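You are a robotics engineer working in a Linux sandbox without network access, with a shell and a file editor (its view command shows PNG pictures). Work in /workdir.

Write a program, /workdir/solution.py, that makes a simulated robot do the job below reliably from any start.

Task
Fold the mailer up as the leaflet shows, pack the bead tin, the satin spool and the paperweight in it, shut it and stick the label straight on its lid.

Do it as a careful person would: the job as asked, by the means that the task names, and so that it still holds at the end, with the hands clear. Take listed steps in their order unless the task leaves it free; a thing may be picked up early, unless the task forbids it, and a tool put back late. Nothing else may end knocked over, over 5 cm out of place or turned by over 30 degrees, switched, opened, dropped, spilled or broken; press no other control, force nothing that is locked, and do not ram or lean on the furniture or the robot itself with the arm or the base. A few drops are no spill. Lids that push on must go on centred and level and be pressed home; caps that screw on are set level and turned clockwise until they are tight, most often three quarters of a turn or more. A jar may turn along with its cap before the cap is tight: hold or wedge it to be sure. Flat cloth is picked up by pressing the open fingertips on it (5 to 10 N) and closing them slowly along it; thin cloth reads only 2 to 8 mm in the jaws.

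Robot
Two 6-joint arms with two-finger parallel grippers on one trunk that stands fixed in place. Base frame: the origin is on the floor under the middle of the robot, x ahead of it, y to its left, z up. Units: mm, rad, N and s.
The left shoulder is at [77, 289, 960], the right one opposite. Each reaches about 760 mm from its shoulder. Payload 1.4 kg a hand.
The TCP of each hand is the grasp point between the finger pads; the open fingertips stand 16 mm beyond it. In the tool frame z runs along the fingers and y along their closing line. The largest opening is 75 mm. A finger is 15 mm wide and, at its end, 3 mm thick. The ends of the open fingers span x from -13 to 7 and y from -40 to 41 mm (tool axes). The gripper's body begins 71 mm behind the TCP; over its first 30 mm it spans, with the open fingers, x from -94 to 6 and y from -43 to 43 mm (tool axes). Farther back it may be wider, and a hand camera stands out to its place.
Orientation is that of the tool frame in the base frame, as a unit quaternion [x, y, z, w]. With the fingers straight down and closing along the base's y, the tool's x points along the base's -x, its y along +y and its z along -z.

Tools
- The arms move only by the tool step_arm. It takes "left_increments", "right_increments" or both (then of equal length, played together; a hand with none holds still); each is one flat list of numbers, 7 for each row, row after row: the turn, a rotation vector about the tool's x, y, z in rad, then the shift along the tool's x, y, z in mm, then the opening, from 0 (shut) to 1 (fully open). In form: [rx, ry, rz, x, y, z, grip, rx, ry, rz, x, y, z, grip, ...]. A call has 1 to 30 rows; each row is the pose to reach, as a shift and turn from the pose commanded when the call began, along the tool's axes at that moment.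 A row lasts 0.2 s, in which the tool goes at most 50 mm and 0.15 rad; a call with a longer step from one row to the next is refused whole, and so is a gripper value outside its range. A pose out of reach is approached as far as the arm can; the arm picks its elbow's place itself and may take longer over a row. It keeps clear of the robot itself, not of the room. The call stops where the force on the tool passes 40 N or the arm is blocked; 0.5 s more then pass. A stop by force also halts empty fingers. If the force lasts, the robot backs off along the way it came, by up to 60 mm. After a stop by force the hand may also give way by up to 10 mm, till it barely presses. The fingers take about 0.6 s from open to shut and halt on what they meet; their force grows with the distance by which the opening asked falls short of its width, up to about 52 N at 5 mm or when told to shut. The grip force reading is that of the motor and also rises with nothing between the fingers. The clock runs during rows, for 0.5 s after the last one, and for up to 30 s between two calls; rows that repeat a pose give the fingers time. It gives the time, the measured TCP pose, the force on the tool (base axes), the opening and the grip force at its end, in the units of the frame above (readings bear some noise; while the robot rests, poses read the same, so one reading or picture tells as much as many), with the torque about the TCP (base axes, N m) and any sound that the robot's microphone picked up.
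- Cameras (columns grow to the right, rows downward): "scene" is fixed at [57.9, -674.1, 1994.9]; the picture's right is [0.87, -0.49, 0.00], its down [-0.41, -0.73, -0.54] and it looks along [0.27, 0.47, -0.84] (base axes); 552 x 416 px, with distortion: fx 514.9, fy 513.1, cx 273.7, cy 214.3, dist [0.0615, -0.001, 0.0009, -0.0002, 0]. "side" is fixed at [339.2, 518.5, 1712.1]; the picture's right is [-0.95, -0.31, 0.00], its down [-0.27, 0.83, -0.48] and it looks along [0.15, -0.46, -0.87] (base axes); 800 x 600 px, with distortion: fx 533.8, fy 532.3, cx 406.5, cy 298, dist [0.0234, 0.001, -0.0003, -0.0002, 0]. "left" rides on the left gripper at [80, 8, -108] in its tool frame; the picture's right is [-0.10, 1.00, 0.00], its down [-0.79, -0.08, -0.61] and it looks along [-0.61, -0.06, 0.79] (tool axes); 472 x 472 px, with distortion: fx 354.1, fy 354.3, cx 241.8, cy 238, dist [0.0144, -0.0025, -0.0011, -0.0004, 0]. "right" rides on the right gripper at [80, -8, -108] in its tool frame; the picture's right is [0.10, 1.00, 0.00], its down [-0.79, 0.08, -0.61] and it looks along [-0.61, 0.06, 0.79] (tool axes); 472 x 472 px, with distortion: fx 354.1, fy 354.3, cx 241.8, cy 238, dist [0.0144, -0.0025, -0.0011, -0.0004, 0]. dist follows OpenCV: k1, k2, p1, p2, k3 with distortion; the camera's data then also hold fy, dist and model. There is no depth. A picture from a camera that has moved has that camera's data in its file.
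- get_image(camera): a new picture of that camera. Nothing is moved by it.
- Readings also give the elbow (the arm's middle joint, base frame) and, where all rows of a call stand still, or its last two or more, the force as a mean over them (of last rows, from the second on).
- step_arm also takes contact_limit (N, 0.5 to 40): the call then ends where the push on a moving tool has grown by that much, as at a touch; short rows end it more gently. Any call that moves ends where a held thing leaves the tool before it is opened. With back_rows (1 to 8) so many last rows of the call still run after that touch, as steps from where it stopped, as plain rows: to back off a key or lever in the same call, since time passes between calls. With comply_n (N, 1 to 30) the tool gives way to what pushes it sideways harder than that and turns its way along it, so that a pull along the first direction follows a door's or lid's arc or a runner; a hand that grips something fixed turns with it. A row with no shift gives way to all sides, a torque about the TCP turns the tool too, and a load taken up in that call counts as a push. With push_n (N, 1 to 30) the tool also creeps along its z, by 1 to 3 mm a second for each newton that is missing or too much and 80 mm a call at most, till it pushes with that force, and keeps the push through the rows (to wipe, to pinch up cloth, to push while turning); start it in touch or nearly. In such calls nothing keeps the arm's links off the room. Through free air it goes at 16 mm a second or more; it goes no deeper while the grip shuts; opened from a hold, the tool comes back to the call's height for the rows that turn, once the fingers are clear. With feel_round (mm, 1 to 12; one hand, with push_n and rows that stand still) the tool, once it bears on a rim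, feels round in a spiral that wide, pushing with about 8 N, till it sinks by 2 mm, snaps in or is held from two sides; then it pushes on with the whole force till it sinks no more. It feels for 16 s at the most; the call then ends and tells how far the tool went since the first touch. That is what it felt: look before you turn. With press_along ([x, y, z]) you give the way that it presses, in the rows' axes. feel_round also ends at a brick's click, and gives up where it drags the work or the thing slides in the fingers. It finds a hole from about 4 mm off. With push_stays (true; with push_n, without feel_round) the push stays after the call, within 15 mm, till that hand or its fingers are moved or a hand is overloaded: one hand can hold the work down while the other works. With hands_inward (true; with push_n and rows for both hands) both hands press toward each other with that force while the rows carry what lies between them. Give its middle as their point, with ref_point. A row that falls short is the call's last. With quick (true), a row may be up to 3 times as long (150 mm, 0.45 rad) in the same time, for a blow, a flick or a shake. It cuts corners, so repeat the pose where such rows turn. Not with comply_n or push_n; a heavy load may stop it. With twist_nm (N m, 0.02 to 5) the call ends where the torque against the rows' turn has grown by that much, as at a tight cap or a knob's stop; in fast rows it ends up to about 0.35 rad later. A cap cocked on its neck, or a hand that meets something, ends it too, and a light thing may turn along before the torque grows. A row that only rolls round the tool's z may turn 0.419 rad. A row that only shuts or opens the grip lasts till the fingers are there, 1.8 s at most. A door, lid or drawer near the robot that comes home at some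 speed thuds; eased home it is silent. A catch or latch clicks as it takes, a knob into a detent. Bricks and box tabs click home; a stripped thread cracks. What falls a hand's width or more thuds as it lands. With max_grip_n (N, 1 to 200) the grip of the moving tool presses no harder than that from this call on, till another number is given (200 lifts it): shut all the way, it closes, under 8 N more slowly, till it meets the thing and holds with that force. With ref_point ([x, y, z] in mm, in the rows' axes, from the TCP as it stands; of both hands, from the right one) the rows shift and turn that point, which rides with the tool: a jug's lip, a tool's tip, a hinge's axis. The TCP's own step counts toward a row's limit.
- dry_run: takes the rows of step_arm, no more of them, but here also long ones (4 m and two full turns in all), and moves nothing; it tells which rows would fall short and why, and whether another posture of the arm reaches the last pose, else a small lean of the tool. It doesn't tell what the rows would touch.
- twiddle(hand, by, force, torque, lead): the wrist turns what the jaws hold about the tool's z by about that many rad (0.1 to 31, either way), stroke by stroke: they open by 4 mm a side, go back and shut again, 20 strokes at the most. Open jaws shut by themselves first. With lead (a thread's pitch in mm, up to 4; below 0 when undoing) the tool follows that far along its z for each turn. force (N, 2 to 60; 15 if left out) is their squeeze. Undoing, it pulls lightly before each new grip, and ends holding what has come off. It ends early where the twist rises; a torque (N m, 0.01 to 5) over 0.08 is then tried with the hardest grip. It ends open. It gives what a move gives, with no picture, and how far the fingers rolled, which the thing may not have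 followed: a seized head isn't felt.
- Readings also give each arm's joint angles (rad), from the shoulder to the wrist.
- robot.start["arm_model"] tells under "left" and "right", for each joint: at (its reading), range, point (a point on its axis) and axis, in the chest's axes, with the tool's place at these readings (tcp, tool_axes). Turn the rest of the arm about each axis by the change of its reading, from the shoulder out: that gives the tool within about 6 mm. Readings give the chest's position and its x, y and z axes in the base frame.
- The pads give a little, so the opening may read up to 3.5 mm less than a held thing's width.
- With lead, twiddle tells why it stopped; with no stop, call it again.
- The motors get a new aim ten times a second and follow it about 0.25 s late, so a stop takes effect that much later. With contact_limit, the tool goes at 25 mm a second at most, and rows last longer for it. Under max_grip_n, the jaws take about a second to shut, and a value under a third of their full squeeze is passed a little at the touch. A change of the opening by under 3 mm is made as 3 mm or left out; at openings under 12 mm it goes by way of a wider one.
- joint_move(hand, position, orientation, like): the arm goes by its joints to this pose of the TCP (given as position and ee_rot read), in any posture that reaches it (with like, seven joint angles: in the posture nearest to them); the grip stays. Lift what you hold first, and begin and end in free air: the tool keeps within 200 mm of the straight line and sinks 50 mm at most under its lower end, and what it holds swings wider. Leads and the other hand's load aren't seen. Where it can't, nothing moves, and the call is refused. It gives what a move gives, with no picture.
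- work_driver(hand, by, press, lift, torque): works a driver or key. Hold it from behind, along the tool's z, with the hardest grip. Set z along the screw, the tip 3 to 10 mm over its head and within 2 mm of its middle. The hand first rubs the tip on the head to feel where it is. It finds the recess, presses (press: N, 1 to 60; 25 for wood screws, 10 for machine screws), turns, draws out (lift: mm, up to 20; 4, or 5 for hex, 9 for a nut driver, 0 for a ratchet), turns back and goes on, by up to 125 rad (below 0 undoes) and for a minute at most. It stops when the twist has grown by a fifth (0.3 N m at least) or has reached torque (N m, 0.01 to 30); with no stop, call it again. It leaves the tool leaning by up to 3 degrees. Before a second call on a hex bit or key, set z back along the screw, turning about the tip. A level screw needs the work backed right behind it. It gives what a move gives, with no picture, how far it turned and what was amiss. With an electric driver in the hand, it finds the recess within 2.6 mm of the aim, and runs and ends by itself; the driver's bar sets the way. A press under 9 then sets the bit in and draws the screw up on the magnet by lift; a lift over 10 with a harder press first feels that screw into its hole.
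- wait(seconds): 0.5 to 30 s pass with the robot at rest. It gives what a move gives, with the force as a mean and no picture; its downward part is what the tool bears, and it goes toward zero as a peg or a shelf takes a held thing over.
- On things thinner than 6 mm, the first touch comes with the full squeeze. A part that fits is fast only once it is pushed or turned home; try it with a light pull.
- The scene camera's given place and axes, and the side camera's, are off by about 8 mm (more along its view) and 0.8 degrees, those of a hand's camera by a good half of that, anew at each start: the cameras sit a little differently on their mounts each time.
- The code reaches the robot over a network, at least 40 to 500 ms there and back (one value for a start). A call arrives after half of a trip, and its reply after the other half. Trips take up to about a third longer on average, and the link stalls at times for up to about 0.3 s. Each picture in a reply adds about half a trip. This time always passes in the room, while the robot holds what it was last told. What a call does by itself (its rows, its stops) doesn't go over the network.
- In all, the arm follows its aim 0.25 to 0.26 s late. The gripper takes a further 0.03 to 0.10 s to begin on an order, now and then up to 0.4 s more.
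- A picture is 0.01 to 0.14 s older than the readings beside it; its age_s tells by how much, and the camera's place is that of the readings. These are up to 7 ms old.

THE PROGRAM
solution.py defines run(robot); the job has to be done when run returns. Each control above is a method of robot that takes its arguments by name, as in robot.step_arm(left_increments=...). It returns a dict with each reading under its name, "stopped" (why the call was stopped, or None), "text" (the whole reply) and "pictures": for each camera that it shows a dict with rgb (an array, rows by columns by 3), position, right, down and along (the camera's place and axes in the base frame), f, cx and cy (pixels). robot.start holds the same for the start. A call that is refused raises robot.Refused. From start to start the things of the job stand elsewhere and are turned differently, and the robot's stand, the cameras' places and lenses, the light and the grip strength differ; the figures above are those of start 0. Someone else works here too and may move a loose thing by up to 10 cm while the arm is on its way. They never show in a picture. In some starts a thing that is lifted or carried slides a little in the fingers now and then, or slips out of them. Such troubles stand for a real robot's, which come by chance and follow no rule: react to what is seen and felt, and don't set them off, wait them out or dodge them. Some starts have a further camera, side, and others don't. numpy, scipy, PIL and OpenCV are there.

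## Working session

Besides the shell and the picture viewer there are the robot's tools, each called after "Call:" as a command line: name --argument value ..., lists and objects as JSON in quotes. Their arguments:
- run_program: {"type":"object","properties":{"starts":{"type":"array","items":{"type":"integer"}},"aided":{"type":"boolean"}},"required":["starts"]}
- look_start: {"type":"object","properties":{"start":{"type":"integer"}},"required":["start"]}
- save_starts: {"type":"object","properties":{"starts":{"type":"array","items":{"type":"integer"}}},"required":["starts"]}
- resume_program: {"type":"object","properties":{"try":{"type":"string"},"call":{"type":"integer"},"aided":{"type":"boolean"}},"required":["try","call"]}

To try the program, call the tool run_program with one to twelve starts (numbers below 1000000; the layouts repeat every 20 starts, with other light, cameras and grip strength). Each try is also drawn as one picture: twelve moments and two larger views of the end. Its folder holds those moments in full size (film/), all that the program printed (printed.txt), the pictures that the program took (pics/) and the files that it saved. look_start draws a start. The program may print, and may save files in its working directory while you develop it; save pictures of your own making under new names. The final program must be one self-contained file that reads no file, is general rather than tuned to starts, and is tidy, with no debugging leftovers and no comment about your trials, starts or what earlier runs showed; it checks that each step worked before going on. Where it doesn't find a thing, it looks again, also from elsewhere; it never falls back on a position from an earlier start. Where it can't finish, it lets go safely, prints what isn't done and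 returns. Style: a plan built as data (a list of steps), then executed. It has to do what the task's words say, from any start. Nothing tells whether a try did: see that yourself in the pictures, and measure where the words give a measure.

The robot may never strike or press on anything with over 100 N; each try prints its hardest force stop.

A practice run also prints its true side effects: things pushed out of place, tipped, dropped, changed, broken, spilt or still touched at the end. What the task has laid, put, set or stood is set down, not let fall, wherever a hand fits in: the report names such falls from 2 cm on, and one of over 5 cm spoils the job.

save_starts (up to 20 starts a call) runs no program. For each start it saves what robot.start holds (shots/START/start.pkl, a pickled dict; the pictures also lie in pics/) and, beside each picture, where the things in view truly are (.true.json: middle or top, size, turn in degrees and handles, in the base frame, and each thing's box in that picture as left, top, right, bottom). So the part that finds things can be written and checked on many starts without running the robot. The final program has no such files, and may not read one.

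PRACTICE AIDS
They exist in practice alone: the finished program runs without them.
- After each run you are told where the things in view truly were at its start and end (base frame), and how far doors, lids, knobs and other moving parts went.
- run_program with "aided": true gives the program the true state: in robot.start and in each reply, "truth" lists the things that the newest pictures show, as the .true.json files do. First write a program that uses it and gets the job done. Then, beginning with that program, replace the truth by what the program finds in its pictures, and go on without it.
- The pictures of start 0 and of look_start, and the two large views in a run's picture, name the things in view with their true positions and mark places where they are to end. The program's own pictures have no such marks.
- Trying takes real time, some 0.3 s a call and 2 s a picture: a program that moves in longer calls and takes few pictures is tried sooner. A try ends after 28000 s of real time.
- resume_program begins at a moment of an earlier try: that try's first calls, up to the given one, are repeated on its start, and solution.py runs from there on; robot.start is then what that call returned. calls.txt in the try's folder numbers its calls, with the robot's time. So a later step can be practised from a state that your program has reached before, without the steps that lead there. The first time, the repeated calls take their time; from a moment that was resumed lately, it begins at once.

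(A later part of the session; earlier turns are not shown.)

View /tmp/a.png

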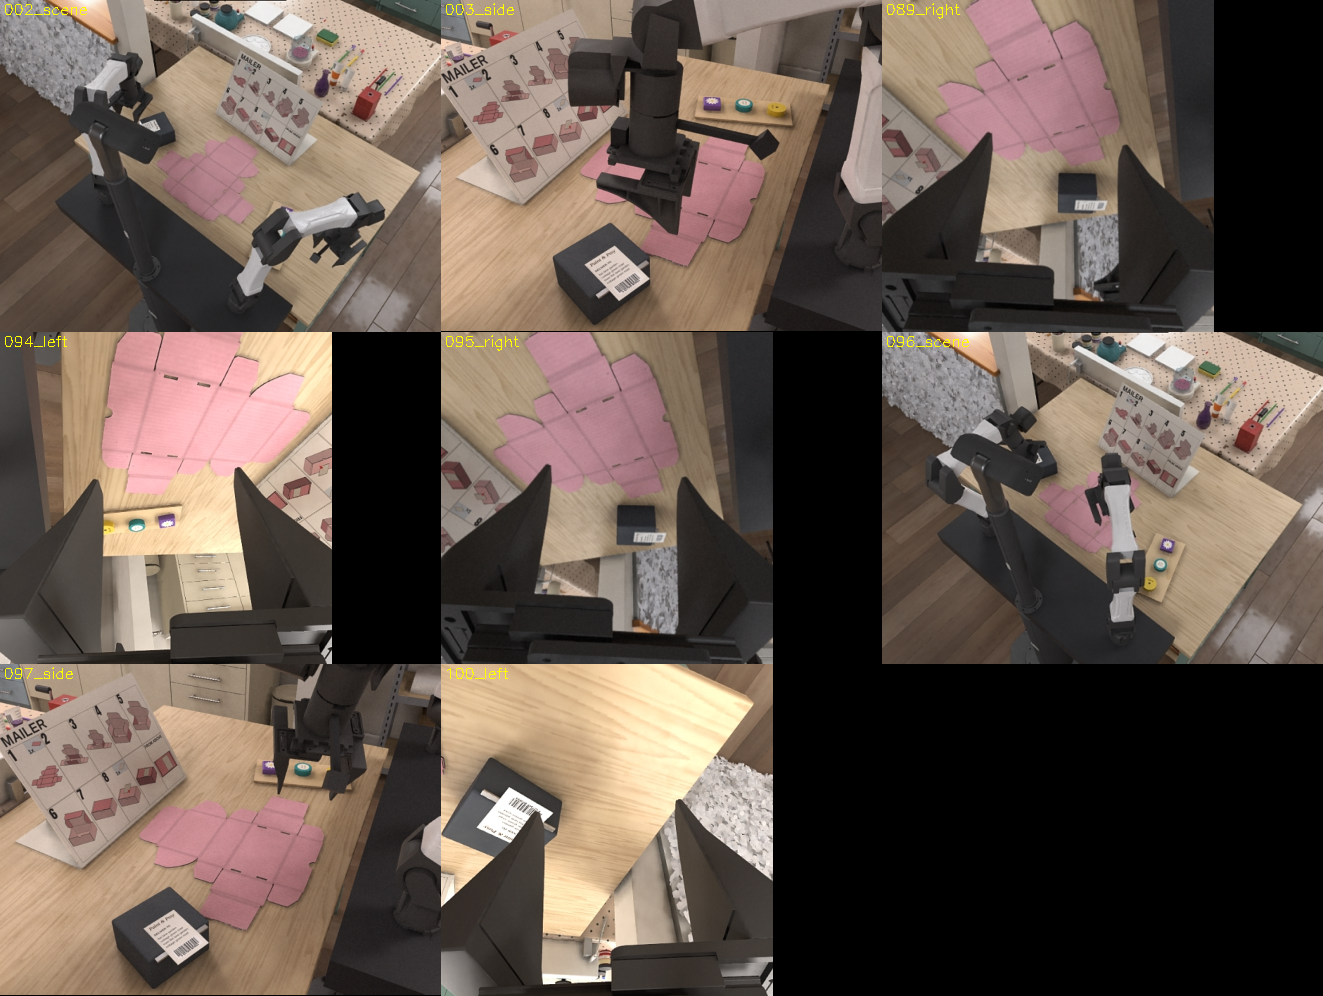

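```bash
cd /workdir; wc -l src/*.py; cat build.sh; cat src/60_fold.py
```

```text
   107 src/10_geom.py
    91 src/15_cam.py
   288 src/20_arm.py
    99 src/30_blank.py
   136 src/32_model.py
    90 src/34_find.py
   134 src/36_see.py
    22 src/40_job.py
   208 src/45_look.py
   176 src/50_moves.py
   110 src/55_shift.py
   421 src/60_fold.py
    66 src/70_pack.py
    76 src/75_lid.py
    70 src/78_label.py
   122 src/80_plan.py
    12 src/90_run.py
  2228 total
#!/bin/bash
# build.sh exp.py [run checkpoint] : library + dev helpers + experiment
cd /workdir; cat src/[0-8]*.py dev/help.py "$1" > solution.py
if [ -n "$2" ]; then python3 - "$2" "$3" >> solution.py <<'P'
import sys,pickle,base64,zlib,glob
f=glob.glob(f'runs/{sys.argv[1]}*/ck_{sys.argv[2]}.pkl');assert len(f)==1,f
b=open(f[0],'rb').read();print('\nRESUME =',repr(base64.b64encode(zlib.compress(b))))
print('resume',f[0].split('/')[1],'call',pickle.loads(b)['n'],file=sys.stderr)
P
fi
python3 -m py_compile solution.py

    # ------------------------------------------------------------ ways to fold

    def follow(self, arm, keys, step=4.0):
        """Play a stroke; the other hand, if it pins the mailer, braces against it."""
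        rows = {arm: arm.line(*[stop for key in keys for stop in (key.opening, key.press, key.pose)], step=step)}
        if self.down:
            holder = self.other(arm)
            rows[holder], pose = [], holder.goal
            for q, _, wrench in rows[arm]:
                brace = self.bracing(pose, self.down, Key(Pose(arm.true_chain(q)[0]), 0, Press(wrench[:3])))
                rows[holder].append((holder.aim, holder.grip, brace.wrench(pose)))
        try:
            self.play(rows)
        except Slipped:
            self.follow(arm, keys[-1:] * 3)

    def pin(self, arm, key, down):
        """Hold the mailer down with the fingertips."""
        self.travel(arm, key.backed(45).pose, key.opening)
        self.move(arm, key.backed(8).pose, step=10)
        if key.pinch:
            self.move(arm, key.pose, key.pose, 0.0, *[key.pose] * 4, step=4)
            if arm.opening < 1:
                raise Failed("the fingers have missed the card")
        self.move(arm, key.pose, Press(-down * Z), key.pose, key.pose, step=3)
        self.holder, self.down = arm.name, down

    def unpin(self, arm, key):
        if key.pinch:
            self.move(arm, Press(), arm.goal, arm.goal, key.opening, *[arm.goal] * 3)
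        self.move(arm, Press(), arm.goal, arm.goal.shifted(6 * Z), arm.goal.shifted(-45 * arm.goal.R[:, 2]), step=8)
        self.holder, self.down = None, 0

    def catch_key(self, name, along, length, R, angle, out=0.0, up=0.0, squeeze=0.0, down=0.0, lift=0.0):
        """The outer fingertip of the open hand against a panel's far edge. R is given in the crease's frame."""
        crease, opening = self.crease(name, along), 24.0
        corner = vec(-6 * np.sign(R[2, 0]) * min(1, 7 * abs(R[2, 0])), opening / 2 * np.sign(R[0, 1]), 0)
        radial = vec(cosd(angle), 0, sind(angle))
        edge = length * radial + vec(out, 0, up - CARD / 2 + 2.7 * abs(R[2, 1]))
        force = lift * np.cross(radial, Y) - squeeze * radial - down * Z
        return Key(crease * Pose(edge - R @ corner, R), opening, Press(crease.R @ force, corner), {name: angle})

    def touch_keys(self, name, spot, Rs, opening, finger, angles, moment=0.0, about=None):
        """For each of these turns of the hand, the Key with a fingertip (0: both) at a spot of a panel, where it touches
        the face or its rim, and presses so as to turn the crease named by about. A moment below 0 is one on the inner face."""
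        poses = panel_poses(self.box, {**self.angles, **angles})
        panel, crease = poses[name], poses[PANELS[about or name][0]] * CREASES[about or name]
        way = np.copysign(1, moment)
        panel = panel * Pose((0, 0, CARD * (way < 0)), np.diag([1, 1, way]))
        points, directions = np.hstack([finger_edges(opening, side) for side in ((finger,) if finger else (-1, 1))])
        face = COVER if name == "lid" and self.angles["tuck"] < 20 else PANELS[name][3]
        tip, outline, each = vec(0, opening / 2 * finger, 0), Slab(Pose(), face, -99, 99), np.arange(len(Rs))
        local = vec(*spot, 0) + (points - tip) @ Rs.swapaxes(1, 2) @ panel.R
        beyond = local[..., :2] @ outline.normals.T - outline.offsets
        heights = np.where(beyond.max(axis=2) <= 0, local[..., 2], -1000)
        first, near = heights.argmax(axis=1), heights > heights.max(axis=1, keepdims=True) - 0.3
        places, at = panel((*spot, 0)) - np.outer(heights[each, first], panel.R[:, 2]) - Rs @ tip, near @ points / near.sum(axis=1)[:, None]
        places[:, 2] = np.maximum(places[:, 2], TABLE - (Rs[:, 2] @ points.T).min(axis=1))
        rims = np.cross(Z, outline.normals[beyond[each, first].argmax(axis=1)] @ np.eye(2, 3)) @ panel.R.T
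        across = unit(np.cross(rims, (Rs @ directions[first, :, None])[..., 0]))
        normals = np.where(points[first, 2:] < 0, across * np.sign(across @ panel.R[:, 2:]), panel.R[:, 2])
        levers = way * np.cross(places + (Rs @ at[..., None])[..., 0] - crease.p, crease.R[:, 1])
        slants = np.degrees(np.arccos(np.clip((normals * unit(levers)).sum(axis=1), -1, 1)))
        ways = unit(normals + 0.22 * unit(levers))
        forces = ways * abs(moment) / np.maximum((ways * levers).sum(axis=1), 0.4 * np.linalg.norm(levers, axis=1))[:, None]
        return [Key(Pose(p, R), opening, Press(f, a), angles, slant) for p, R, f, a, slant in zip(places, Rs, forces, at, slants)]

    def best_turns(self, arm, stages, touching, finger, other_rows, depth):
        """From Keys for each stage of a stroke, choose one a stage: with room, square to the panel, and turning little."""
        totals, paths, last = None, None, None
        for keys in stages:
            keys = [key for key in keys if key.slant < 58 and key.press.at[2] > -depth and key.pose((0, 0, -85))[2] > TABLE + 25]
            rows, joints = self.key_rows(arm, keys) if keys else ([], np.zeros(0))
            fit = np.nonzero(joints > 0.08)[0]
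            if not len(fit):
                return np.inf, None
            keys, rows = [keys[i] for i in fit], [rows[i] for i in fit]
            room = np.min([120 * joints[fit], *self.room(arm, rows, keys[0].angles, touching, other_rows, finger).values()], axis=0)
            costs = np.maximum(0, 22 - room) ** 2 / 12 + [max(0, key.slant - 15) ** 2 / 90 + (key.press.at[2] / 12) ** 2 for key in keys]
            q = np.array([row[0] for row in rows])
            if paths is None:
                totals, paths = costs, [[key] for key in keys]
            else:
                change = (((q[:, None] - last)[..., 3:] / 0.3) ** 2).sum(axis=2)
                both = totals + change + 0.1 * change ** 2
                totals, paths = costs + both.min(axis=1), [paths[i] + [key] for i, key in zip(both.argmin(axis=1), keys)]
            last = q
        return totals.min() / len(stages), paths[totals.argmin()]

    def push_keys(self, arm, name, spot, about, peak, grip, bends, touching, other_rows):
        """A stroke that folds a crease up to the peak and lets it spring back: (cost, keys). Panels between bend under load."""
        start = self.angles[about]
        moment = strength(about) * (1 if peak > start else -0.4)

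        def keys_at(Rs, a, load):
            angles = {about: a, **bends(a, load)}
            return self.touch_keys(name, spot, Rs, *grip, angles, float(load) * moment, about)

        radius = CREASES[about].inv()((*spot, 0))[0]
        angles = self.to_and_fro(start, peak, max(7, np.degrees(8 / radius)))
        marks = np.linspace(min(angles)[0], max(angles)[0], 3 + int(abs(peak - start) / (20 if "back ear" in name else 28)))
        loads = np.interp(marks, *np.transpose(sorted(angles[:np.argmax([load for _, load in angles]) + 1])))
        cost, path = self.best_turns(arm, [keys_at(self.box.R @ HANDS, *state) for state in zip(marks, loads)], touching, grip[1], other_rows, 15 if "ear" in name else 32)
        if path is None:
            return cost, None
        joints = arm.posture([key.pose for key in path])[0].T
        keys = [keys_at(arm.true_chain(vec(*[np.interp(a, marks, q) for q in joints]))[1][None], a, load)[0] for a, load in angles]
        keys[[a for a, _ in angles].index(peak)].peak = True
        keys = [keys[0].backed(18 if "ear" in name else 30), *keys, keys[-1].backed(30)]
        return cost + max(0, 8 - self.rate(arm, keys, touching)[0]) ** 2 / 12, keys

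    def push(self, places, about, peak, pin_spots, grips=((0, 0),), bends=lambda a, load: {}, also=(), dwell=0, down=14.0):
        """Fold a crease by pushing at one of these (arm, panel, spot), while the other hand pins the mailer."""
        tried = [(*self.push_keys(arm, name, spot, about, peak, grip, bends, [name, *also], []), arm, name, spot, grip)
                 for arm, name, spot in places for grip in grips]
        best = (np.inf,)
        for cost, keys, arm, name, spot, grip in sorted(tried, key=lambda t: t[0])[:6]:
            if cost + 2 < best[0]:
                holder = self.other(arm)
                score, pin = self.best_pin(holder, pin_spots, down, keys)
                if pin and score < 8:
                    cost, keys = self.push_keys(arm, name, spot, about, peak, grip, bends, [name, *also], self.key_rows(holder, [pin])[0])
                    score, pin = self.best_pin(holder, pin_spots, down, keys) if keys else (-np.inf, None)
                best = min(best, (cost + max(0, 16 - score) ** 2 / 20, arm, keys, pin, name, grip, score), key=lambda b: b[0])
        LOG('  push', about, round(peak), [round(t[0], 1) for t in tried], best[0], best[4:], best[0] < 99 and (best[1].name, self.rate(best[1], best[2], [best[4], *also]), 'slant', [round(k.slant) for k in best[2][2::3]]))
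        return best[0], lambda: self.perform(*best[1:4], down, dwell)

    def stroke(self, options, touching, spots, down=14.0, at_peak=None):
        """Of these (arm, keys), play the one that leaves most room, while the other hand pins the mailer at one of the spots."""
        rated = sorted(((*self.rate(arm, keys, touching), i) for i, (arm, keys) in enumerate(options)), key=lambda r: -min(r[0], 16) + 0.01 * r[2])
        best = (-np.inf,)
        for room, what, i in rated[:5]:
            if min(room, 16) > best[0] + 2 and room > -20:
                arm, keys = options[i]
                score, pin = self.best_pin(self.other(arm), spots, down, keys)
                best = max(best, (min(room, score, 16), i, pin, room, what), key=lambda b: b[0])
        LOG('  stroke', touching, best[:2], best[3:], [(round(r[0]), r[1], r[2]) for r in rated[:6]])
        return 16 - best[0] + min(0, best[0]) ** 2 / 3, lambda: self.perform(*options[best[1]], best[2], down, at_peak=at_peak)

    def enter(self, arm, keys):
        """Begin a stroke. If it begins by catching an edge, do that till the edge stays on the fingertip. Tells which Key is next."""
        held = [i + 1 for i, key in enumerate(keys) if key.holds]
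        for farther in (0, 0, 0.8, 0.8, 1.6):
            self.travel(arm, keys[0].pose, keys[0].opening)
            if not held:
                return 1
            landing = [key.shifted(farther * (keys[3].pose.p - keys[4].pose.p)) for key in keys[1:4]]
            self.follow(arm, landing + keys[4:held[0]]); show(self,'caught',arm)
            if np.linalg.norm(arm.pose.p - arm.goal.p) < 14 or np.linalg.norm(arm.felt) > 2.6:
                return held[0]
            self.move(arm, arm.goal.shifted(20 * Z), Press(), arm.goal.shifted(25 * Z), step=8)
        raise Failed("the card's edge keeps slipping off the finger")

    def track(self, arm, keys):
        """Play a stroke a little at a time, waiting for the card, and aim off by what the fingertips miss. Tells how far off."""
        off, part = np.zeros(3), []
        for i, key in enumerate(keys):
            part.append(key)
            if key.loose or len(part) < 2 and not (key.firm or key.peak):
                continue
            for _ in range(4):
                self.follow(arm, [step.aimed(off) for step in part], 7 if part[0].loose else 4); (i // 2 % PARTS == 0 or key.peak or _) and show(self,str([round(v) for k,v in (key.angles or {}).items()][:2]),arm)
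                miss, way = key.pose.p - arm.pose.p, unit(key.press.force)
                there = np.linalg.norm(miss) < 3.5 if key.firm else miss @ way < (2.5 if key.peak else 6)
                blocked = (arm.felt - key.press.force) @ way > 9
                if blocked and not (there or key.firm) and i > 0.7 * len(keys):
                    return off
                if not (blocked or there and key.peak):
                    off = off + 0.7 * miss
                    across = off - off @ way * way
                    off = np.clip(off @ way, -15, 40) * way + across / max(1, np.linalg.norm(across) / 14)
                if there or blocked:
                    break
                part = [key, key]
            if (np.linalg.norm(miss) if key.firm else miss @ way) > 12 and not key.peak:
                raise Failed("the card does not give way")
            part = []
        return off

    def perform(self, arm, keys, pin, down, dwell=0, at_peak=None):
        """Pin the mailer, play a stroke with a pause at its peak, and take both hands away."""
        holder, top = self.other(arm), [key.peak for key in keys].index(True) + 1
        self.stirred |= set(keys[top - 1].angles)
        self.pin(holder, pin, down); show(self,'pin',holder)
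        off = self.track(arm, keys[self.enter(arm, keys):top])
        if dwell:
            self.read(self.robot.wait(seconds=dwell))
        rest = [key.aimed(off * 0.5 ** (i + 1)) for i, key in enumerate(keys[top:])]
        if at_peak:
            at_peak(arm)
        self.follow(arm, rest, step=7); show(self,'off')
        self.angles.update({name: a if at_peak else max(self.angles[name], rest_after(a) + min(8, dwell / 2)) for name, a in keys[top - 1].angles.items()})
        self.leave(arm)
        self.unpin(holder, pin)
        self.leave(holder)

    def to_and_fro(self, start, peak, short=8.0):
        """Angles up from a little short of where a crease rests and back to short of where it will, with the share of its full load."""
        if peak < start:
            out = [(a, np.clip((a - start) / (peak - start), 0, 1)) for a in np.linspace(start + short, peak, 6)]
            return out + out[-2:0:-1]
        rest = max(start, rest_after(peak))
        up = np.linspace(start - short if start else 0, peak, 2 + int((peak - start) / 11))
        back = np.linspace(peak, rest - short, 3 + int((peak - rest) / 14))[1:]
        return [(a, np.clip((a - start) / max(10, peak_for(start) - start), 0, 1)) for a in up] + [(a, max(0, (a - rest) / (peak - rest))) for a in back]

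    def lift_keys(self, key, squeezes, lift):
        """Catch a flat panel's far edge with a fingertip, and lift it seven degrees for each of these squeezes."""
        keys = [key(0, 5, 30), key(0, 5, 5), key(0, 5), key(0, 5, 0, 0, 4), key(0, 0, 0, 11, 4), key(0, 0, 0, 11, 4)]
        for i, squeeze in enumerate(squeezes):
            keys.append(key(7 * i, 0, 0, squeeze, 0, lift * min(1, i / 2)))
            keys[-1].holds = i == 3
        return keys

    def around(self, keys, away):
        """A stroke with its way in from above and its way out."""
        return [keys[0].shifted(away + 30 * Z), keys[0].shifted(away), *keys, keys[-1].shifted(away), keys[-1].shifted(away + 30 * Z)]

    def astride(self, name, spot, R, angles, opening=0.0, force=(0, 0, 0)):
        """The Key with the pads either side of a panel's spot. R is given in the flat blank's frame."""
        panel = panel_poses(self.box, {**self.angles, **angles})[name]
        return Key(panel * Pose(vec(*spot, CARD / 2) - R @ PAD, R), opening, Press(panel.R @ force, PAD), angles)

    def ear_keys(self, ear, tilt):
        """Catch a flat ear's edge so that it takes a set, get the outer finger under it, and lift it to a tilt."""
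        (x, y), crease, start, keys = np.sign(PANELS[ear][1]), self.crease(ear), self.angles[ear], []
        if start < 10:
            start, key = 8, partial(self.catch_key, ear, 11 * x * y, 50.4, turn(Y, 10) @ hand(-90 * y))
            keys = self.lift_keys(key, (9, 8, 7.2, 6.5, 5.7), strength(ear) / 50.4) + [key(a, 0, 0, 2) for a in (22, 16, 10)] + [key(10), key(10, 7)]
        for t in np.linspace(0, 1, 6):
            a, R = start - 8 + t * (tilt + 8 - start), turn(Y, 10 + t * (80 - tilt)) @ hand(-90 * y)
            spot = CREASES[ear]((47 - 12 * t, (11 - 18 * t) * x * y, 0))[:2]
            keys += self.touch_keys(ear, spot, (crease.R @ R)[None], 24, np.sign(R[0, 1]), {ear: a}, min(1, 2 * t) * strength(ear))
            if len(keys) == 1:
                keys = self.around(keys, 4 * crease.R[:, 0])[:3]
        return keys

    def scoop_keys(self, ear, tilt, roll, peak):
        """Slide the outer finger in under a lifted back ear, and lift the back wall with it."""
        y, axis, low = np.sign(PANELS[ear][1][1]), self.crease("back wall"), self.angles["back wall"]
        keys = self.ear_keys(ear, tilt) if low < 8 else []
        R = self.crease(ear).R @ turn(Y, 90 - tilt) @ hand(-90 * y)
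        place, corner = self.box((98, y * (EAR_Y + 4), 2.7 * cosd(tilt))), vec(0, -12 * np.sign(R[2, 1]), 0)
        keys += [Key(Pose(place - R @ corner, R), 24, Press(-push * y * self.box.R[:, 1], corner), {ear: tilt}) for push in (2, 4)]
        for a, load in self.to_and_fro(0, peak)[1:]:
            raised, rolled = hinge(axis.p, -axis.R[:, 1], a), turn(-axis.R[:, 1], roll * a) @ R
            force = load * strength("back wall") / 40 * raised.R @ self.box.R @ vec(0, -0.8 * y, 1)
            keys.append(Key(Pose(raised(place) - rolled @ corner, rolled), 24, Press(force, corner), {"back wall": a, ear: tilt}))
            keys[-1].peak = a == peak
        return keys + [keys[-1].backed(50)]

    def handle_keys(self, ear, tilt, spins, peak):
        """Pinch a lifted front ear, raise the front wall by it, and leave the ear flat again."""
        y, low, keys, gone = np.sign(PANELS[ear][1][1]), self.angles["front wall"], self.ear_keys(ear, tilt), 0

        def pinch(a, e, spin, load=0.0, opening=0.0):
            R = CREASES[ear].R @ turn(Y, 90) @ hand(-90 * y) @ turn(Y, -spin)
            force = turn(X, -y * e) @ Z * load * strength("front wall") / 41
            return self.astride(ear, (-95, y * 112), R, {"front wall": a, ear: e}, opening, force)

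        near = pinch(low, tilt, spins[0], opening=14)
        keys += [near.shifted(near.pose.R[:, 1] * 5 * np.sign(near.pose.R[2, 1]))] + [pinch(low, tilt, spins[0])] * 4
        for a, load in self.to_and_fro(low, peak, -4)[1:]:
            gone = max(gone, (a - low) / (peak - low))
            keys.append(pinch(a, tilt - (tilt + 12) * gone ** 1.5, np.interp(gone, (0, 1), spins), load))
            keys[-1].peak = a == peak
        free = pinch(a, 0, spins[1], opening=20)
        return keys + [pinch(a, 0, spins[1]), free, free, free.backed(45)]

    def start_wall(self, end):
        """Raise a flat wall part way by one of its ears."""
        ears, x = [f"{arm.name} {end} ear" for arm in self.arms], 1 if end == "back" else -1
        if end == "back":
            strokes = [partial(self.scoop_keys, tilt=tilt, roll=roll, peak=76) for tilt in (38, 32, 45) for roll in (0.6, 0.52, 0.45)]
        else:
            strokes = [partial(self.handle_keys, tilt=tilt, spins=spins, peak=100) for tilt in (48, 58) for spins in product((20, 0), (45, 60, 75, 30))]
        return self.stroke([(arm, stroke(ear)) for stroke in strokes for arm, ear in zip(self.arms, ears)], ears + [end + " wall"],
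                           [(x * u, v) for u in (35, 22, 10, -10) for v in (-70, -45, -20, 0, 20, 45, 70)], 16)

    def flap_spots(self):
        return [(x, s * y) for x in (-15, 15) for y in (40, 130, 160, 185) for s in (-1, 1)]

    def wall_stroke(self, end):
        """How far to fold a wall and how long to hold it there. Folded ears would meet the floor beyond the upright."""
        return ({"front": 97, "back": 93}[end], 0) if max(self.angles[f"{side} {end} ear"] for side in SIDES) > 45 else ({"front": 152, "back": 170}[end], 13)

    def raise_front(self):
        (peak, dwell), places = self.wall_stroke("front"), [(arm, "front wall", (-101, y)) for arm in self.arms for y in (-28, 28)]
        return self.push(places, "front wall", peak, self.flap_spots(), ((24, 1), (24, -1)), dwell=dwell, down=20)

    def lift_back(self):
        """Push at the tuck flap, as long as the lid hangs over the back wall."""
        places = [(arm, "lid", (x, arm.side * 55)) for arm in self.arms for x in (238, 250)]
        return self.push(places, "back wall", 122, self.flap_spots(), bends=lambda a, load: {"lid": self.angles["lid"] + 8 * load}, also=["tuck"])

    def raise_back(self):
        """Push at the lid's root. The lid comes to lie on the front wall, which bends it back."""
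        def bends(a, load):
            root, front = HALF_X + WALL * cosd(a), self.angles["front wall"]
            over = np.degrees(np.arctan2(WALL * (sind(front) - sind(a)) + 3, -HALF_X - WALL * cosd(front) - root)) % 360
            return {"lid": min(self.angles["lid"], over - a) if a > 120 else self.angles["lid"]}

        peak, dwell = self.wall_stroke("back")
        places = [(arm, "lid", (x, arm.side * y)) for arm in self.arms for x, y in ((130, 62), (142, 62), (130, 40))]
        return self.push(places, "back wall", peak, self.flap_spots(), bends=bends, also=["left lid wing", "right lid wing"], dwell=dwell, down=18)

    def fold_ear(self, ear, peak=150):
        """Push an ear at its foot, so as not to tip its wall. Its top, with more room, will do once the other ear props the wall."""
        (x, y), dwell = np.sign(PANELS[ear][1]), 0 if peak < 150 else 4 if self.angles[ear] < 60 else 25
        propped = max(self.angles[side + " back ear"] for side in SIDES) > 70
        spots = [(93, 127), (90, 126)] if peak < 150 and propped else [(67, 127)]
        return self.push([(arm, ear, (x * u, y * v)) for arm in self.arms for u, v in spots], ear, peak, self.flap_spots(), dwell=dwell, down=12)

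    def flap_angles(self, side, outer, rolled):
        return {side + " outer wall": outer, side + " wall top": rolled / 2, side + " inner wall": rolled / 2}

    def crease_keys(self, side, along):
        """Fold a side flap up by its far edge, or from under it if it has a set. Under a light squeeze it is the outer of
        the two close creases that gives; were it the inner one, the tabs would not reach their slots."""
        def key(a, out=0.0, up=0.0, *forces):
            R = turn(Y, np.interp(a, (10, 40), (17, 25) if drop else (10, 13))) @ hand(-90 * SIDES[side])
            return self.catch_key(side + " wall top", along, np.interp(a, (0, 35), (68, 70.5)), R, a, out - drop / 3, up - drop, *forces)

        start, lift = self.rolled(side), strength(side + " wall top") / 68
        drop = 7 * (start >= 6)
        if drop:
            keys = [key(start, 9).backed(35), key(start, 9), key(start, 9), key(start, 0, 0, 3)]
            keys += [key(a, 0, 0, np.interp(a, (55, 84), (3.2, 1.5)), 0, lift * min(1, (a - start) / 25)) for a in np.linspace(start, 84, 12)]
        else:
            keys = self.lift_keys(key, (9, 8, 7, 6, 5, 4.3, 3.9, 3.6, 3.2, 2.9, 2.5, 2.2, 2), lift)
        for step in keys[:-1]:
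            step.loose = True
        keys[-1].peak = True
        return keys + [key(60), key(40, 6), key(40, 6).backed(45)]

    def start_side(self, side):
        return self.stroke([(getattr(self, side), self.crease_keys(side, along)) for along in (0, -12, 12)], [side + " inner wall"], self.flap_spots(), 16)

    def roll_keys(self, side, x, pitch):
        """Push a side flap up and over with the inner finger, and bring it down towards the outer one. A flap that has been
        rolled before and has sprung up again is stood upright by the outer finger."""
        def turned(lean, a):
            return crease.R @ turn(Y, lean) @ hand(-90 * s) @ turn(Y, np.interp(a, (5, 70), (0, -pitch)))

        s, inner, outer = SIDES[side], side + " inner wall", side + " outer wall"
        low, bent, crease = self.angles[outer], self.rolled(side), self.crease(outer)
        again, finger, keys = bent > 75, -np.sign((crease.R.T @ turned(0, 0))[0, 1]), []
        if again:
            for a in np.linspace(low - 7, 91, 3 + int((91 - low) / 9)):
                R, load = turned(np.interp(a, (45, 91), (40, 24)), 91), max(a - low, 1) / (91 - low)
                keys += self.touch_keys(outer, (x, s * 136), R[None], 72, -finger, self.flap_angles(side, a, bent), load * strength(outer))
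            states, reaches = [(91, b, b > bent) for b in np.arange(172, bent - 14, -8)[::-1]], ((195, 236, 263), (196, 208, 194))
        else:
            states = [(low, bent - 10, 0), (low, bent, 0), (low, bent + 10, 0.5)] + [(a, bent + 22, 1) for a in np.linspace(low + 2, 91, 3 + int((91 - low) / 9))]
            states, reaches = states + [(91, b, 1) for b in np.arange(172, bent + 26, -8)[::-1]], ((40, 70, 140, 185, 215, 270), (207, 198, 198, 207, 207, 192))
        for a, b, load in states:
            lean = np.interp(a + b, (45, 120, 195, 245), (34, 20, 18, 0))
            R, spot = turned(lean, a), (np.interp(a, (5, 70), (x / 2, x)), s * np.interp(a + b, *reaches))
            key, = self.touch_keys(inner, spot, R[None], 0, finger, self.flap_angles(side, a, b), load * strength(outer), outer if a < 91 else inner)
            tip, reach = key.pose.p, (0.5 - crease.inv()(key.pose.p)[0]) / cosd(lean)
            key.opening = np.interp(a + b, (70, 140), (14, 60)) if a < 91 else min(72, reach + np.interp(b, (80, 100), (15, 0)))
            key.press.at[1] += key.opening / 2 * finger
            key.pose.p = tip - R @ vec(0, key.opening / 2 * finger, 0)
            if a == 91:
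                key.press.force = key.press.force * Z - 2.3 * crease.R[:, 0]
            keys.append(key)
        keys[-1].peak = True
        free = Key(keys[-1].pose.shifted(3 * crease.R[:, 0]), 26, angles=keys[-1].angles)
        return [keys[0].backed(35), keys[0].backed(15)] + keys + [free, free.shifted(45 * Z - 25 * free.pose.R[:, 2])]

    def nibble(self, arm):
        """Pinch a rolled side till its tabs are over their slots, ease off, and rock it till they click in."""
        clicks = self.clicks
        for _ in range(3):
            self.press_on(arm, 0.0, Press(), *[arm.goal] * 6, max_grip_n=200); show(self, 'pinch', arm)
            self.press_on(arm, 0.0, *[arm.goal] * 4, max_grip_n=4); LOG('  eased', arm.squeeze)
            if arm.squeeze < 13 and arm.opening < 11:
                break
            self.press_on(arm, 14.0, *[arm.goal] * 5, max_grip_n=200)
        for force, grip in ((0, 4), (4, 4), (4, 4), (7, 4), (7, 4), (11, 8), (14, 11)):
            if self.clicks < clicks + 2 and 6 < arm.opening < 11 and arm.pose.p[2] > TABLE + 12:
                at = Pose(arm.pose.p, arm.goal.R)
                self.press_on(arm, Press(-force * Z), *[at * hinge(PAD, Y, a) for a in (6, -6, 6, -6, 0)], swing=3, max_grip_n=grip); show(self, 'rock', arm)
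        self.press_on(arm, Press(), *[Pose(arm.pose.p, arm.goal.R)] * 2)
        self.press_on(arm, max(14, arm.opening + 4), *[arm.goal] * 5, max_grip_n=200)
        if self.clicks > clicks:
            self.done.add(arm.name + " tabs")

    def side_stroke(self, side, strokes):
        self.done -= {side + " tabs", side + " seated"}
        return self.stroke([(getattr(self, side), strokes(side, x, pitch)) for x in (-18, -26, -10) for pitch in (20, 26, 32)],
                           [f"{side} {name}" for name in ("inner wall", "wall top", "outer wall", "front ear", "back ear")], "front wall", 8, self.nibble)

    def roll_side(self, side):
        return self.side_stroke(side, self.roll_keys)

    def pinch_keys(self, side, x, pitch):
        """Come down astride a side that is rolled, but whose tabs are not in."""
        R = self.box.R @ turn(Z, 90 * SIDES[side]) @ hand(-90 * SIDES[side]) @ turn(Y, -pitch)
        key = Key(Pose(self.box((x, SIDES[side] * 84, 30)), R), 30, angles=self.flap_angles(side, 90, 180))
        keys = [key.backed(60), key.backed(40), key.backed(20), key, key.backed(0), key.backed(60)]
        key.peak = True
        return keys

    def pinch_side(self, side):
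        return self.side_stroke(side, self.pinch_keys)

    def seat(self, side):
        """Press on a rolled side, so that its tabs go all the way into their slots."""
        def press():
            at = self.reach(arm, key); show(self, 'seat', arm)
            self.move(arm, *[stop for force in (6, 12, 18, 18) for stop in (Press(-force * Z), *[at.pose] * 5)]); show(self, 'seated', arm)
            self.unpin(arm, at); show(self, 'off')
            self.leave(arm)
            self.done.add(side + " seated")

        keys = [(arm, Key(self.box * Pose((x, SIDES[side] * 82, WALL + CARD + 1), hand(yaw) @ turn(X, lean)), 0), abs(lean) / 5 + abs(x) / 10)
                for arm in self.arms for x in (0, -15, -28) for yaw in (-90, -70, 70, 90) for lean in (-12, 0, 12)]
        cost, arm, key = self.best_key(keys, [f"{side} {name}" for name in ("wall top", "inner wall", "outer wall", "front ear", "back ear")])
        return cost, press
```

```bash
cd /workdir; cat src/50_moves.py src/40_job.py
```

```text
    # ------------------------------------------------------------ moving about

    def other(self, arm):
        return self.right if arm is self.left else self.left

    def room(self, arm, rows, angles=None, touching=(), other_rows=None, finger=0, slack=6):
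        """For each thing, the room round an arm in each of these rows. The fingers, or one, may meet the touching panels."""
        centres, radii = balls = arm_balls(arm, rows)
        free = hand_balls(arm.side)[:FINGER_BALLS, 4] * finger >= 0
        room = {name: (thing.distance(centres) - radii)[:, FINGER_BALLS * (name in touching):].min(axis=1) for name, thing in self.things.items()}
        room["table"] = (centres[..., 2] - radii - TABLE)[:, FINGER_BALLS:].min(axis=1)
        tips = centres[:, :6]
        room["table's edge"] = np.where(tips[..., 2] < TABLE + 20, self.edge.inv()(tips)[..., 0], 1000).min(axis=1)
        for name, pose in panel_poses(self.box, {**self.angles, **(angles or {})}).items():
            behind = 50 * (name.replace("lid wing", "back ear") in set(touching) - {name})     # an ear is pushed past its wing
            gaps = Slab(pose, PANELS[name][3], -behind, CARD).distance(centres) - radii
            gaps[:, :FINGER_BALLS] += slack + 1000 * free * (name in touching)
            room[name] = gaps.min(axis=1)
        sent = arm_balls(arm, rows, sent=True)
        room["stand"] = (PLINTH.distance(sent[0]) - radii).min(axis=1)
        room["trunk"] = (TRUNK.distance(sent[0]) - radii)[:, :-10].min(axis=1)
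        if other_rows != []:
            other = self.other(arm)
            other_rows = other_rows or [(other.aim, other.grip, other.wrench)]
            theirs, theirs_sent = arm_balls(other, other_rows), arm_balls(other, other_rows, sent=True)
            room["other arm"] = np.min([gap(balls, theirs), gap(sent, theirs) + 4, gap(balls, theirs_sent) + 4, gap(sent, theirs_sent) + 4], axis=0)
        return room

    def clearance(self, arm, rows, **options):
        """The least room round an arm along these rows, and what it is to."""
        return min((gaps.min(), name) for name, gaps in self.room(arm, rows, **options).items())

    def lack(self, arm, stops, opening):
        """How much room a way through these joint readings lacks. It should have that of its ends, and more away from them."""
        rows = arm.sweep_joints(*stops, opening=opening, pace=0.028)
        tips, lacks = arm.chain(np.array([row[0] for row in rows]))[0], {}
        away = [0.1 * np.linalg.norm(tips - tips[end], axis=1) for end in (0, -1)]
        for name, gaps in self.room(arm, rows).items():
            lacks[name] = np.maximum(0, np.minimum(np.minimum(gaps[0] + away[0], gaps[-1] + away[1]), 18) - gaps)
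        worst = max(lacks, key=lambda name: lacks[name].max())
        return lacks[worst].max() + 0.02 * np.sum(list(lacks.values())), worst

    def travel(self, arm, pose, opening=None, must=False):
        """Take a hand through free air to a pose: by the first plain way that leaves room, or else by one mended at random."""
        def aside(p, back, up, *level):
            return p.shifted(vec(*level or (0, 0), up) - back * p.R[:, 2])

        here, rng, shifts = arm.goal, np.random.default_rng(0), [(0, 60), (70, 0), (50, 80), (0, 150)]
        shifts += list(rng.uniform((0, 0, -70, -90), (80, 110, 60, 90), (14, 4)))
        q, joints = arm.posture([pose] + [aside(p, *shift) for p in (here, pose) for shift in shifts])
        if joints[0] < 0.04:
            q[0] = arm.nearest(pose, q[0])
        goal, (outs, ins) = q[0], np.split(np.where(joints[1:, None] > 0.05, q[1:], np.repeat([arm.aim, q[0]], len(shifts), axis=0)), 2)
        ways = [(arm.aim, goal)] + [way for out, back in zip(outs, ins) for way in ((out, goal), (arm.aim, back), (out, back))]
        best = (np.inf,)
        for i in range(220):
            if i < len(ways):
                way = np.linspace(*ways[i], 3)
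            else:
                way = best[2] + rng.normal(0, rng.choice((0.05, 0.12, 0.3)), (3, 6)) * vec(0.6, 0.6, 0.6, 1, 1, 1.5) * (rng.random((3, 1)) < 0.6)
                way = np.clip(way, *(arm.limits + (0.08, -0.08)).T)
            best = min(best, (*self.lack(arm, [*way, goal], opening), way), key=lambda b: b[0])
            if best[0] < 2.5 + i / 60:
                break
        if best[0] > 2.5: LOG('   travel', arm.name, round(best[0]), best[1], i)
        if best[0] > 14 and not must:
            raise Failed(f"the {arm.name} hand finds no way past the {best[1]}")
        self.play({arm: arm.sweep_joints(*best[2], goal, opening=opening)})

    def leave(self, arm):
        self.travel(arm, self.rest_pose(arm), OPENING, must=True)

    def make_way(self, arm):
        """Take the other hand aside, unless it is at work."""
        if self.resting(self.other(arm)):
            self.play({self.other(arm): self.aside(self.other(arm), 470)})

    def let_go(self):
        """After a mishap: stop pressing, open the fingers a little, draw the hands back and take them away."""
        self.stirred.add("floor")
        for way in (lambda arm: -arm.pose.R[:, 2], lambda arm: Z, lambda arm: unit(Z + arm.side * Y), lambda arm: arm.side * Y):
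            for arm in sorted(self.arms, key=lambda arm: arm.name == self.holder):
                try:
                    if arm.pose.p[2] < TABLE + 240 and not self.resting(arm):
                        arm.load, here = 0.0, arm.pose
                        self.press_on(arm, Press(), here, arm.opening + 14, *[here] * 3, max_grip_n=200)
                        self.move(arm, here.shifted(45 * way(arm)), step=8)
                    with suppress(self.robot.Refused):
                        self.regain(arm)
                    if not self.resting(arm):
                        self.leave(arm)
                except (Failed, self.robot.Refused) as trouble:
                    print(f"drawing back: {trouble}"); LOG('!!  back', trouble)
        self.holder, self.down = None, 0

    def crease(self, name, along=0.0):
        """A crease's frame as it stands now, moved along the crease."""
        return panel_poses(self.box, self.angles)[PANELS[name][0]] * CREASES[name] * Pose((0, along, 0))

    def key_rows(self, arm, keys):
        """Rows for a list of Keys, and the least room that the joints have in them."""
        q, room = arm.posture([key.pose for key in keys])
        at, force, torque = np.swapaxes([(key.pose.R @ key.press.at, key.press.force, key.press.torque) for key in keys], 0, 1)
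        return list(zip(q, [key.opening / OPENING for key in keys], np.c_[force, np.cross(at, force) + torque])), room

    def rate(self, arm, keys, touching):
        """How much room a stroke leaves, and to what."""
        rows, joints = self.key_rows(arm, keys)
        if joints.min() < 0.04:
            return -100.0, "reach"
        return min([(joints.min() * 150, "joints")] + [self.clearance(arm, [row], angles=key.angles, touching=touching, other_rows=[])
                                                       for row, key in zip(rows, keys)])

    def pins(self, spots, down, work):
        """Keys in which fingertips bear on one of these spots, each with how near the work comes to shifting it."""
        leans = [(0, 0)] + [(lean, towards) for lean in (18, 36) for towards in range(0, 360, 45)]
        hands = [(hand(yaw, *lean), 0) for yaw in range(-120, 121, 30) for lean in leans]
        hands += [(hand(yaw) @ turn(Y, lean), opening) for yaw in range(-135, 136, 15) for lean in (-30, -15, 0, 15, 30, 42) for opening in PINS]
        keys = [Key(Pose((x, y, CARD + 6 * abs(R[2, 0]) + 2.7 * abs(R[2, 1])), R), opening) for x, y in spots for R, opening in hands]
        tips = np.array([key.pose(np.outer((-0.5, 0.5), Y) * key.opening) for key in keys])
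        on_card = np.min([Slab(Pose(), PANELS[name][3], -99, 99).distance(tips) for name in self.lying(work)], axis=0).max(axis=1) < -7
        places, forces = np.array([key.pose(key.press.at) for key in work]), np.array([key.press.force for key in work])
        strain = np.abs(np.cross(places - self.box(tips.mean(axis=1))[:, None], forces)[..., 2]).max(axis=1)
        strain /= down * np.array([20 + key.opening / 2 for key in keys])
        for wall in (name for name in PANELS if PANELS[name][0] == "floor"):
            edge = self.crease(wall)
            lifting = (np.cross(places - edge.p, forces) @ edge.R[:, 1]).max()
            strain = np.maximum(strain, lifting / (160 + 0.7 * down * np.maximum(0, -edge.inv()(self.box(tips))[..., 0]).mean(axis=1)))
        return [(Key(self.box * keys[i].pose, keys[i].opening), strain[i]) for i in np.nonzero(on_card & (strain < 1.15))[0]]

    def pinches(self, arm, name):
        """Keys in which a hand takes the standing front wall, or the lid by way of a flat wing, by its faces, as for pins."""
        if name == "lid":
            keys = [self.astride(name, (x, arm.side * 68), turn(Y, 90) @ hand(yaw) @ turn(Y, lean * arm.side * np.sign(yaw)), {}, 30)
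                    for x in (190, 198) for yaw in (-90, 90) for lean in (38, 48, 58, 68)]
        else:
            upright = np.clip(86, self.angles[name], self.angles[name] + 4)
            keys = [self.astride(name, (-106, arm.side * y), turn(Y, -90) @ hand(yaw) @ turn(Y, lean), {name: upright}, 22)
                    for y in (0, 18, 35, 50) for yaw in (-90, 90) for lean in (-30, -15, 0, 15, 30, 45)]
        for key in keys:
            key.pinch = True
        return [(key, 0.0) for key in keys]

    def lying(self, work):
        """The panels that stay flat on the table during a stroke."""
        poses = panel_poses(self.box, {**self.angles, **next(key for key in work if key.peak).angles})
        return [name for name, pose in poses.items() if pose(CORNERS[name])[:, 2].max() < TABLE + 5]

    def best_pin(self, arm, spots, down, work):
        """How well, and in what Key, a hand can best hold the mailer while the other works: at a spot, or by a named panel."""
        named = isinstance(spots, str)
        options = self.pinches(arm, spots) if named else self.pins(spots, down, work)
        if not options:
            return -np.inf, None
        rows, joints = self.key_rows(arm, [key.backed(up) for up in (0, 45) for key, _ in options])
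        fit = np.nonzero(joints.reshape(2, -1).min(axis=0) > 0.1)[0]
        if not len(fit):
            return -np.inf, None
        keys, strain = zip(*[options[i] for i in fit])
        hardest = max(work, key=lambda key: np.linalg.norm(key.press.force[:2]))
        rows = [(*rows[i][:2], self.bracing(key.pose, down, hardest).wrench(key.pose)) for i, key in zip(fit, keys)]
        work_rows, touching = self.key_rows(self.other(arm), work)[0], self.lying(work) + [spots, arm.name + " lid wing"][:named * (1 + (spots == "lid"))]
        rooms = [self.room(arm, rows, key.angles, touching, [] if i else work_rows[::2], slack=0) for i, key in enumerate(work[1::5] + [key for key in work if key.peak])]
        room = np.min([gaps for room in rooms for gaps in room.values()], axis=0)
        score = np.minimum(room, 16) + 0.05 * room - 6 * np.array(strain)
        score -= [10 * (1 + key.pose.R[2, 2]) + 0.08 * max(0, arm.side * (self.box.p[1] - key.pose.p[1])) for key in keys]
        best = score.argmax()
        P = self.box.inv() * keys[best].pose; LOG('   pin', arm.name, P.p, keys[best].opening, P.R[:, 0], P.R[:, 2], 'twist', round(strain[best], 2), min((round(g[best]), n) for r in rooms for n, g in r.items()))
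        return score[best], keys[best]

    def bracing(self, pose, down, key):
        """What a pinning hand presses with, so as to take most of what the other hand pushes with."""
        push = key.press.force * vec(1, 1, 0)
        share = np.clip(1 - 0.35 * down / (np.linalg.norm(push) + 1e-6), 0.4, 1)
        return Press(-down * Z - share * push, torque=-share * np.cross(key.pose(key.press.at) - pose.p, push) * Z)


# ---------------------------------------------------------------- the job

class Job(Machine):
    """What is known of the things, and the steps that are done to them."""

    def __init__(self, robot):
        super().__init__(robot)
        self.box = None             # the mailer's pose
        self.angles = dict.fromkeys(PANELS, 0.0)
        self.stirred = set()        # the panels that have been worked on since the last look
        self.edge = None            # the table's near edge
        self.things = {}            # what else stands on the table, as something to keep clear of
        self.items = {}             # the poses of the tops of the things to pack, and of the label
        self.fixed = {}             # the fixed cameras' true places
        self.cameras = []           # the pictures of the last look
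        self.woods = {}             # how each camera shows the bare table
        self.rests = {}
        self.holder, self.down = None, 0    # the hand that pins the mailer, and how hard
        self.done = set()           # what has been done that no look can tell
        self.tries = Counter()
```

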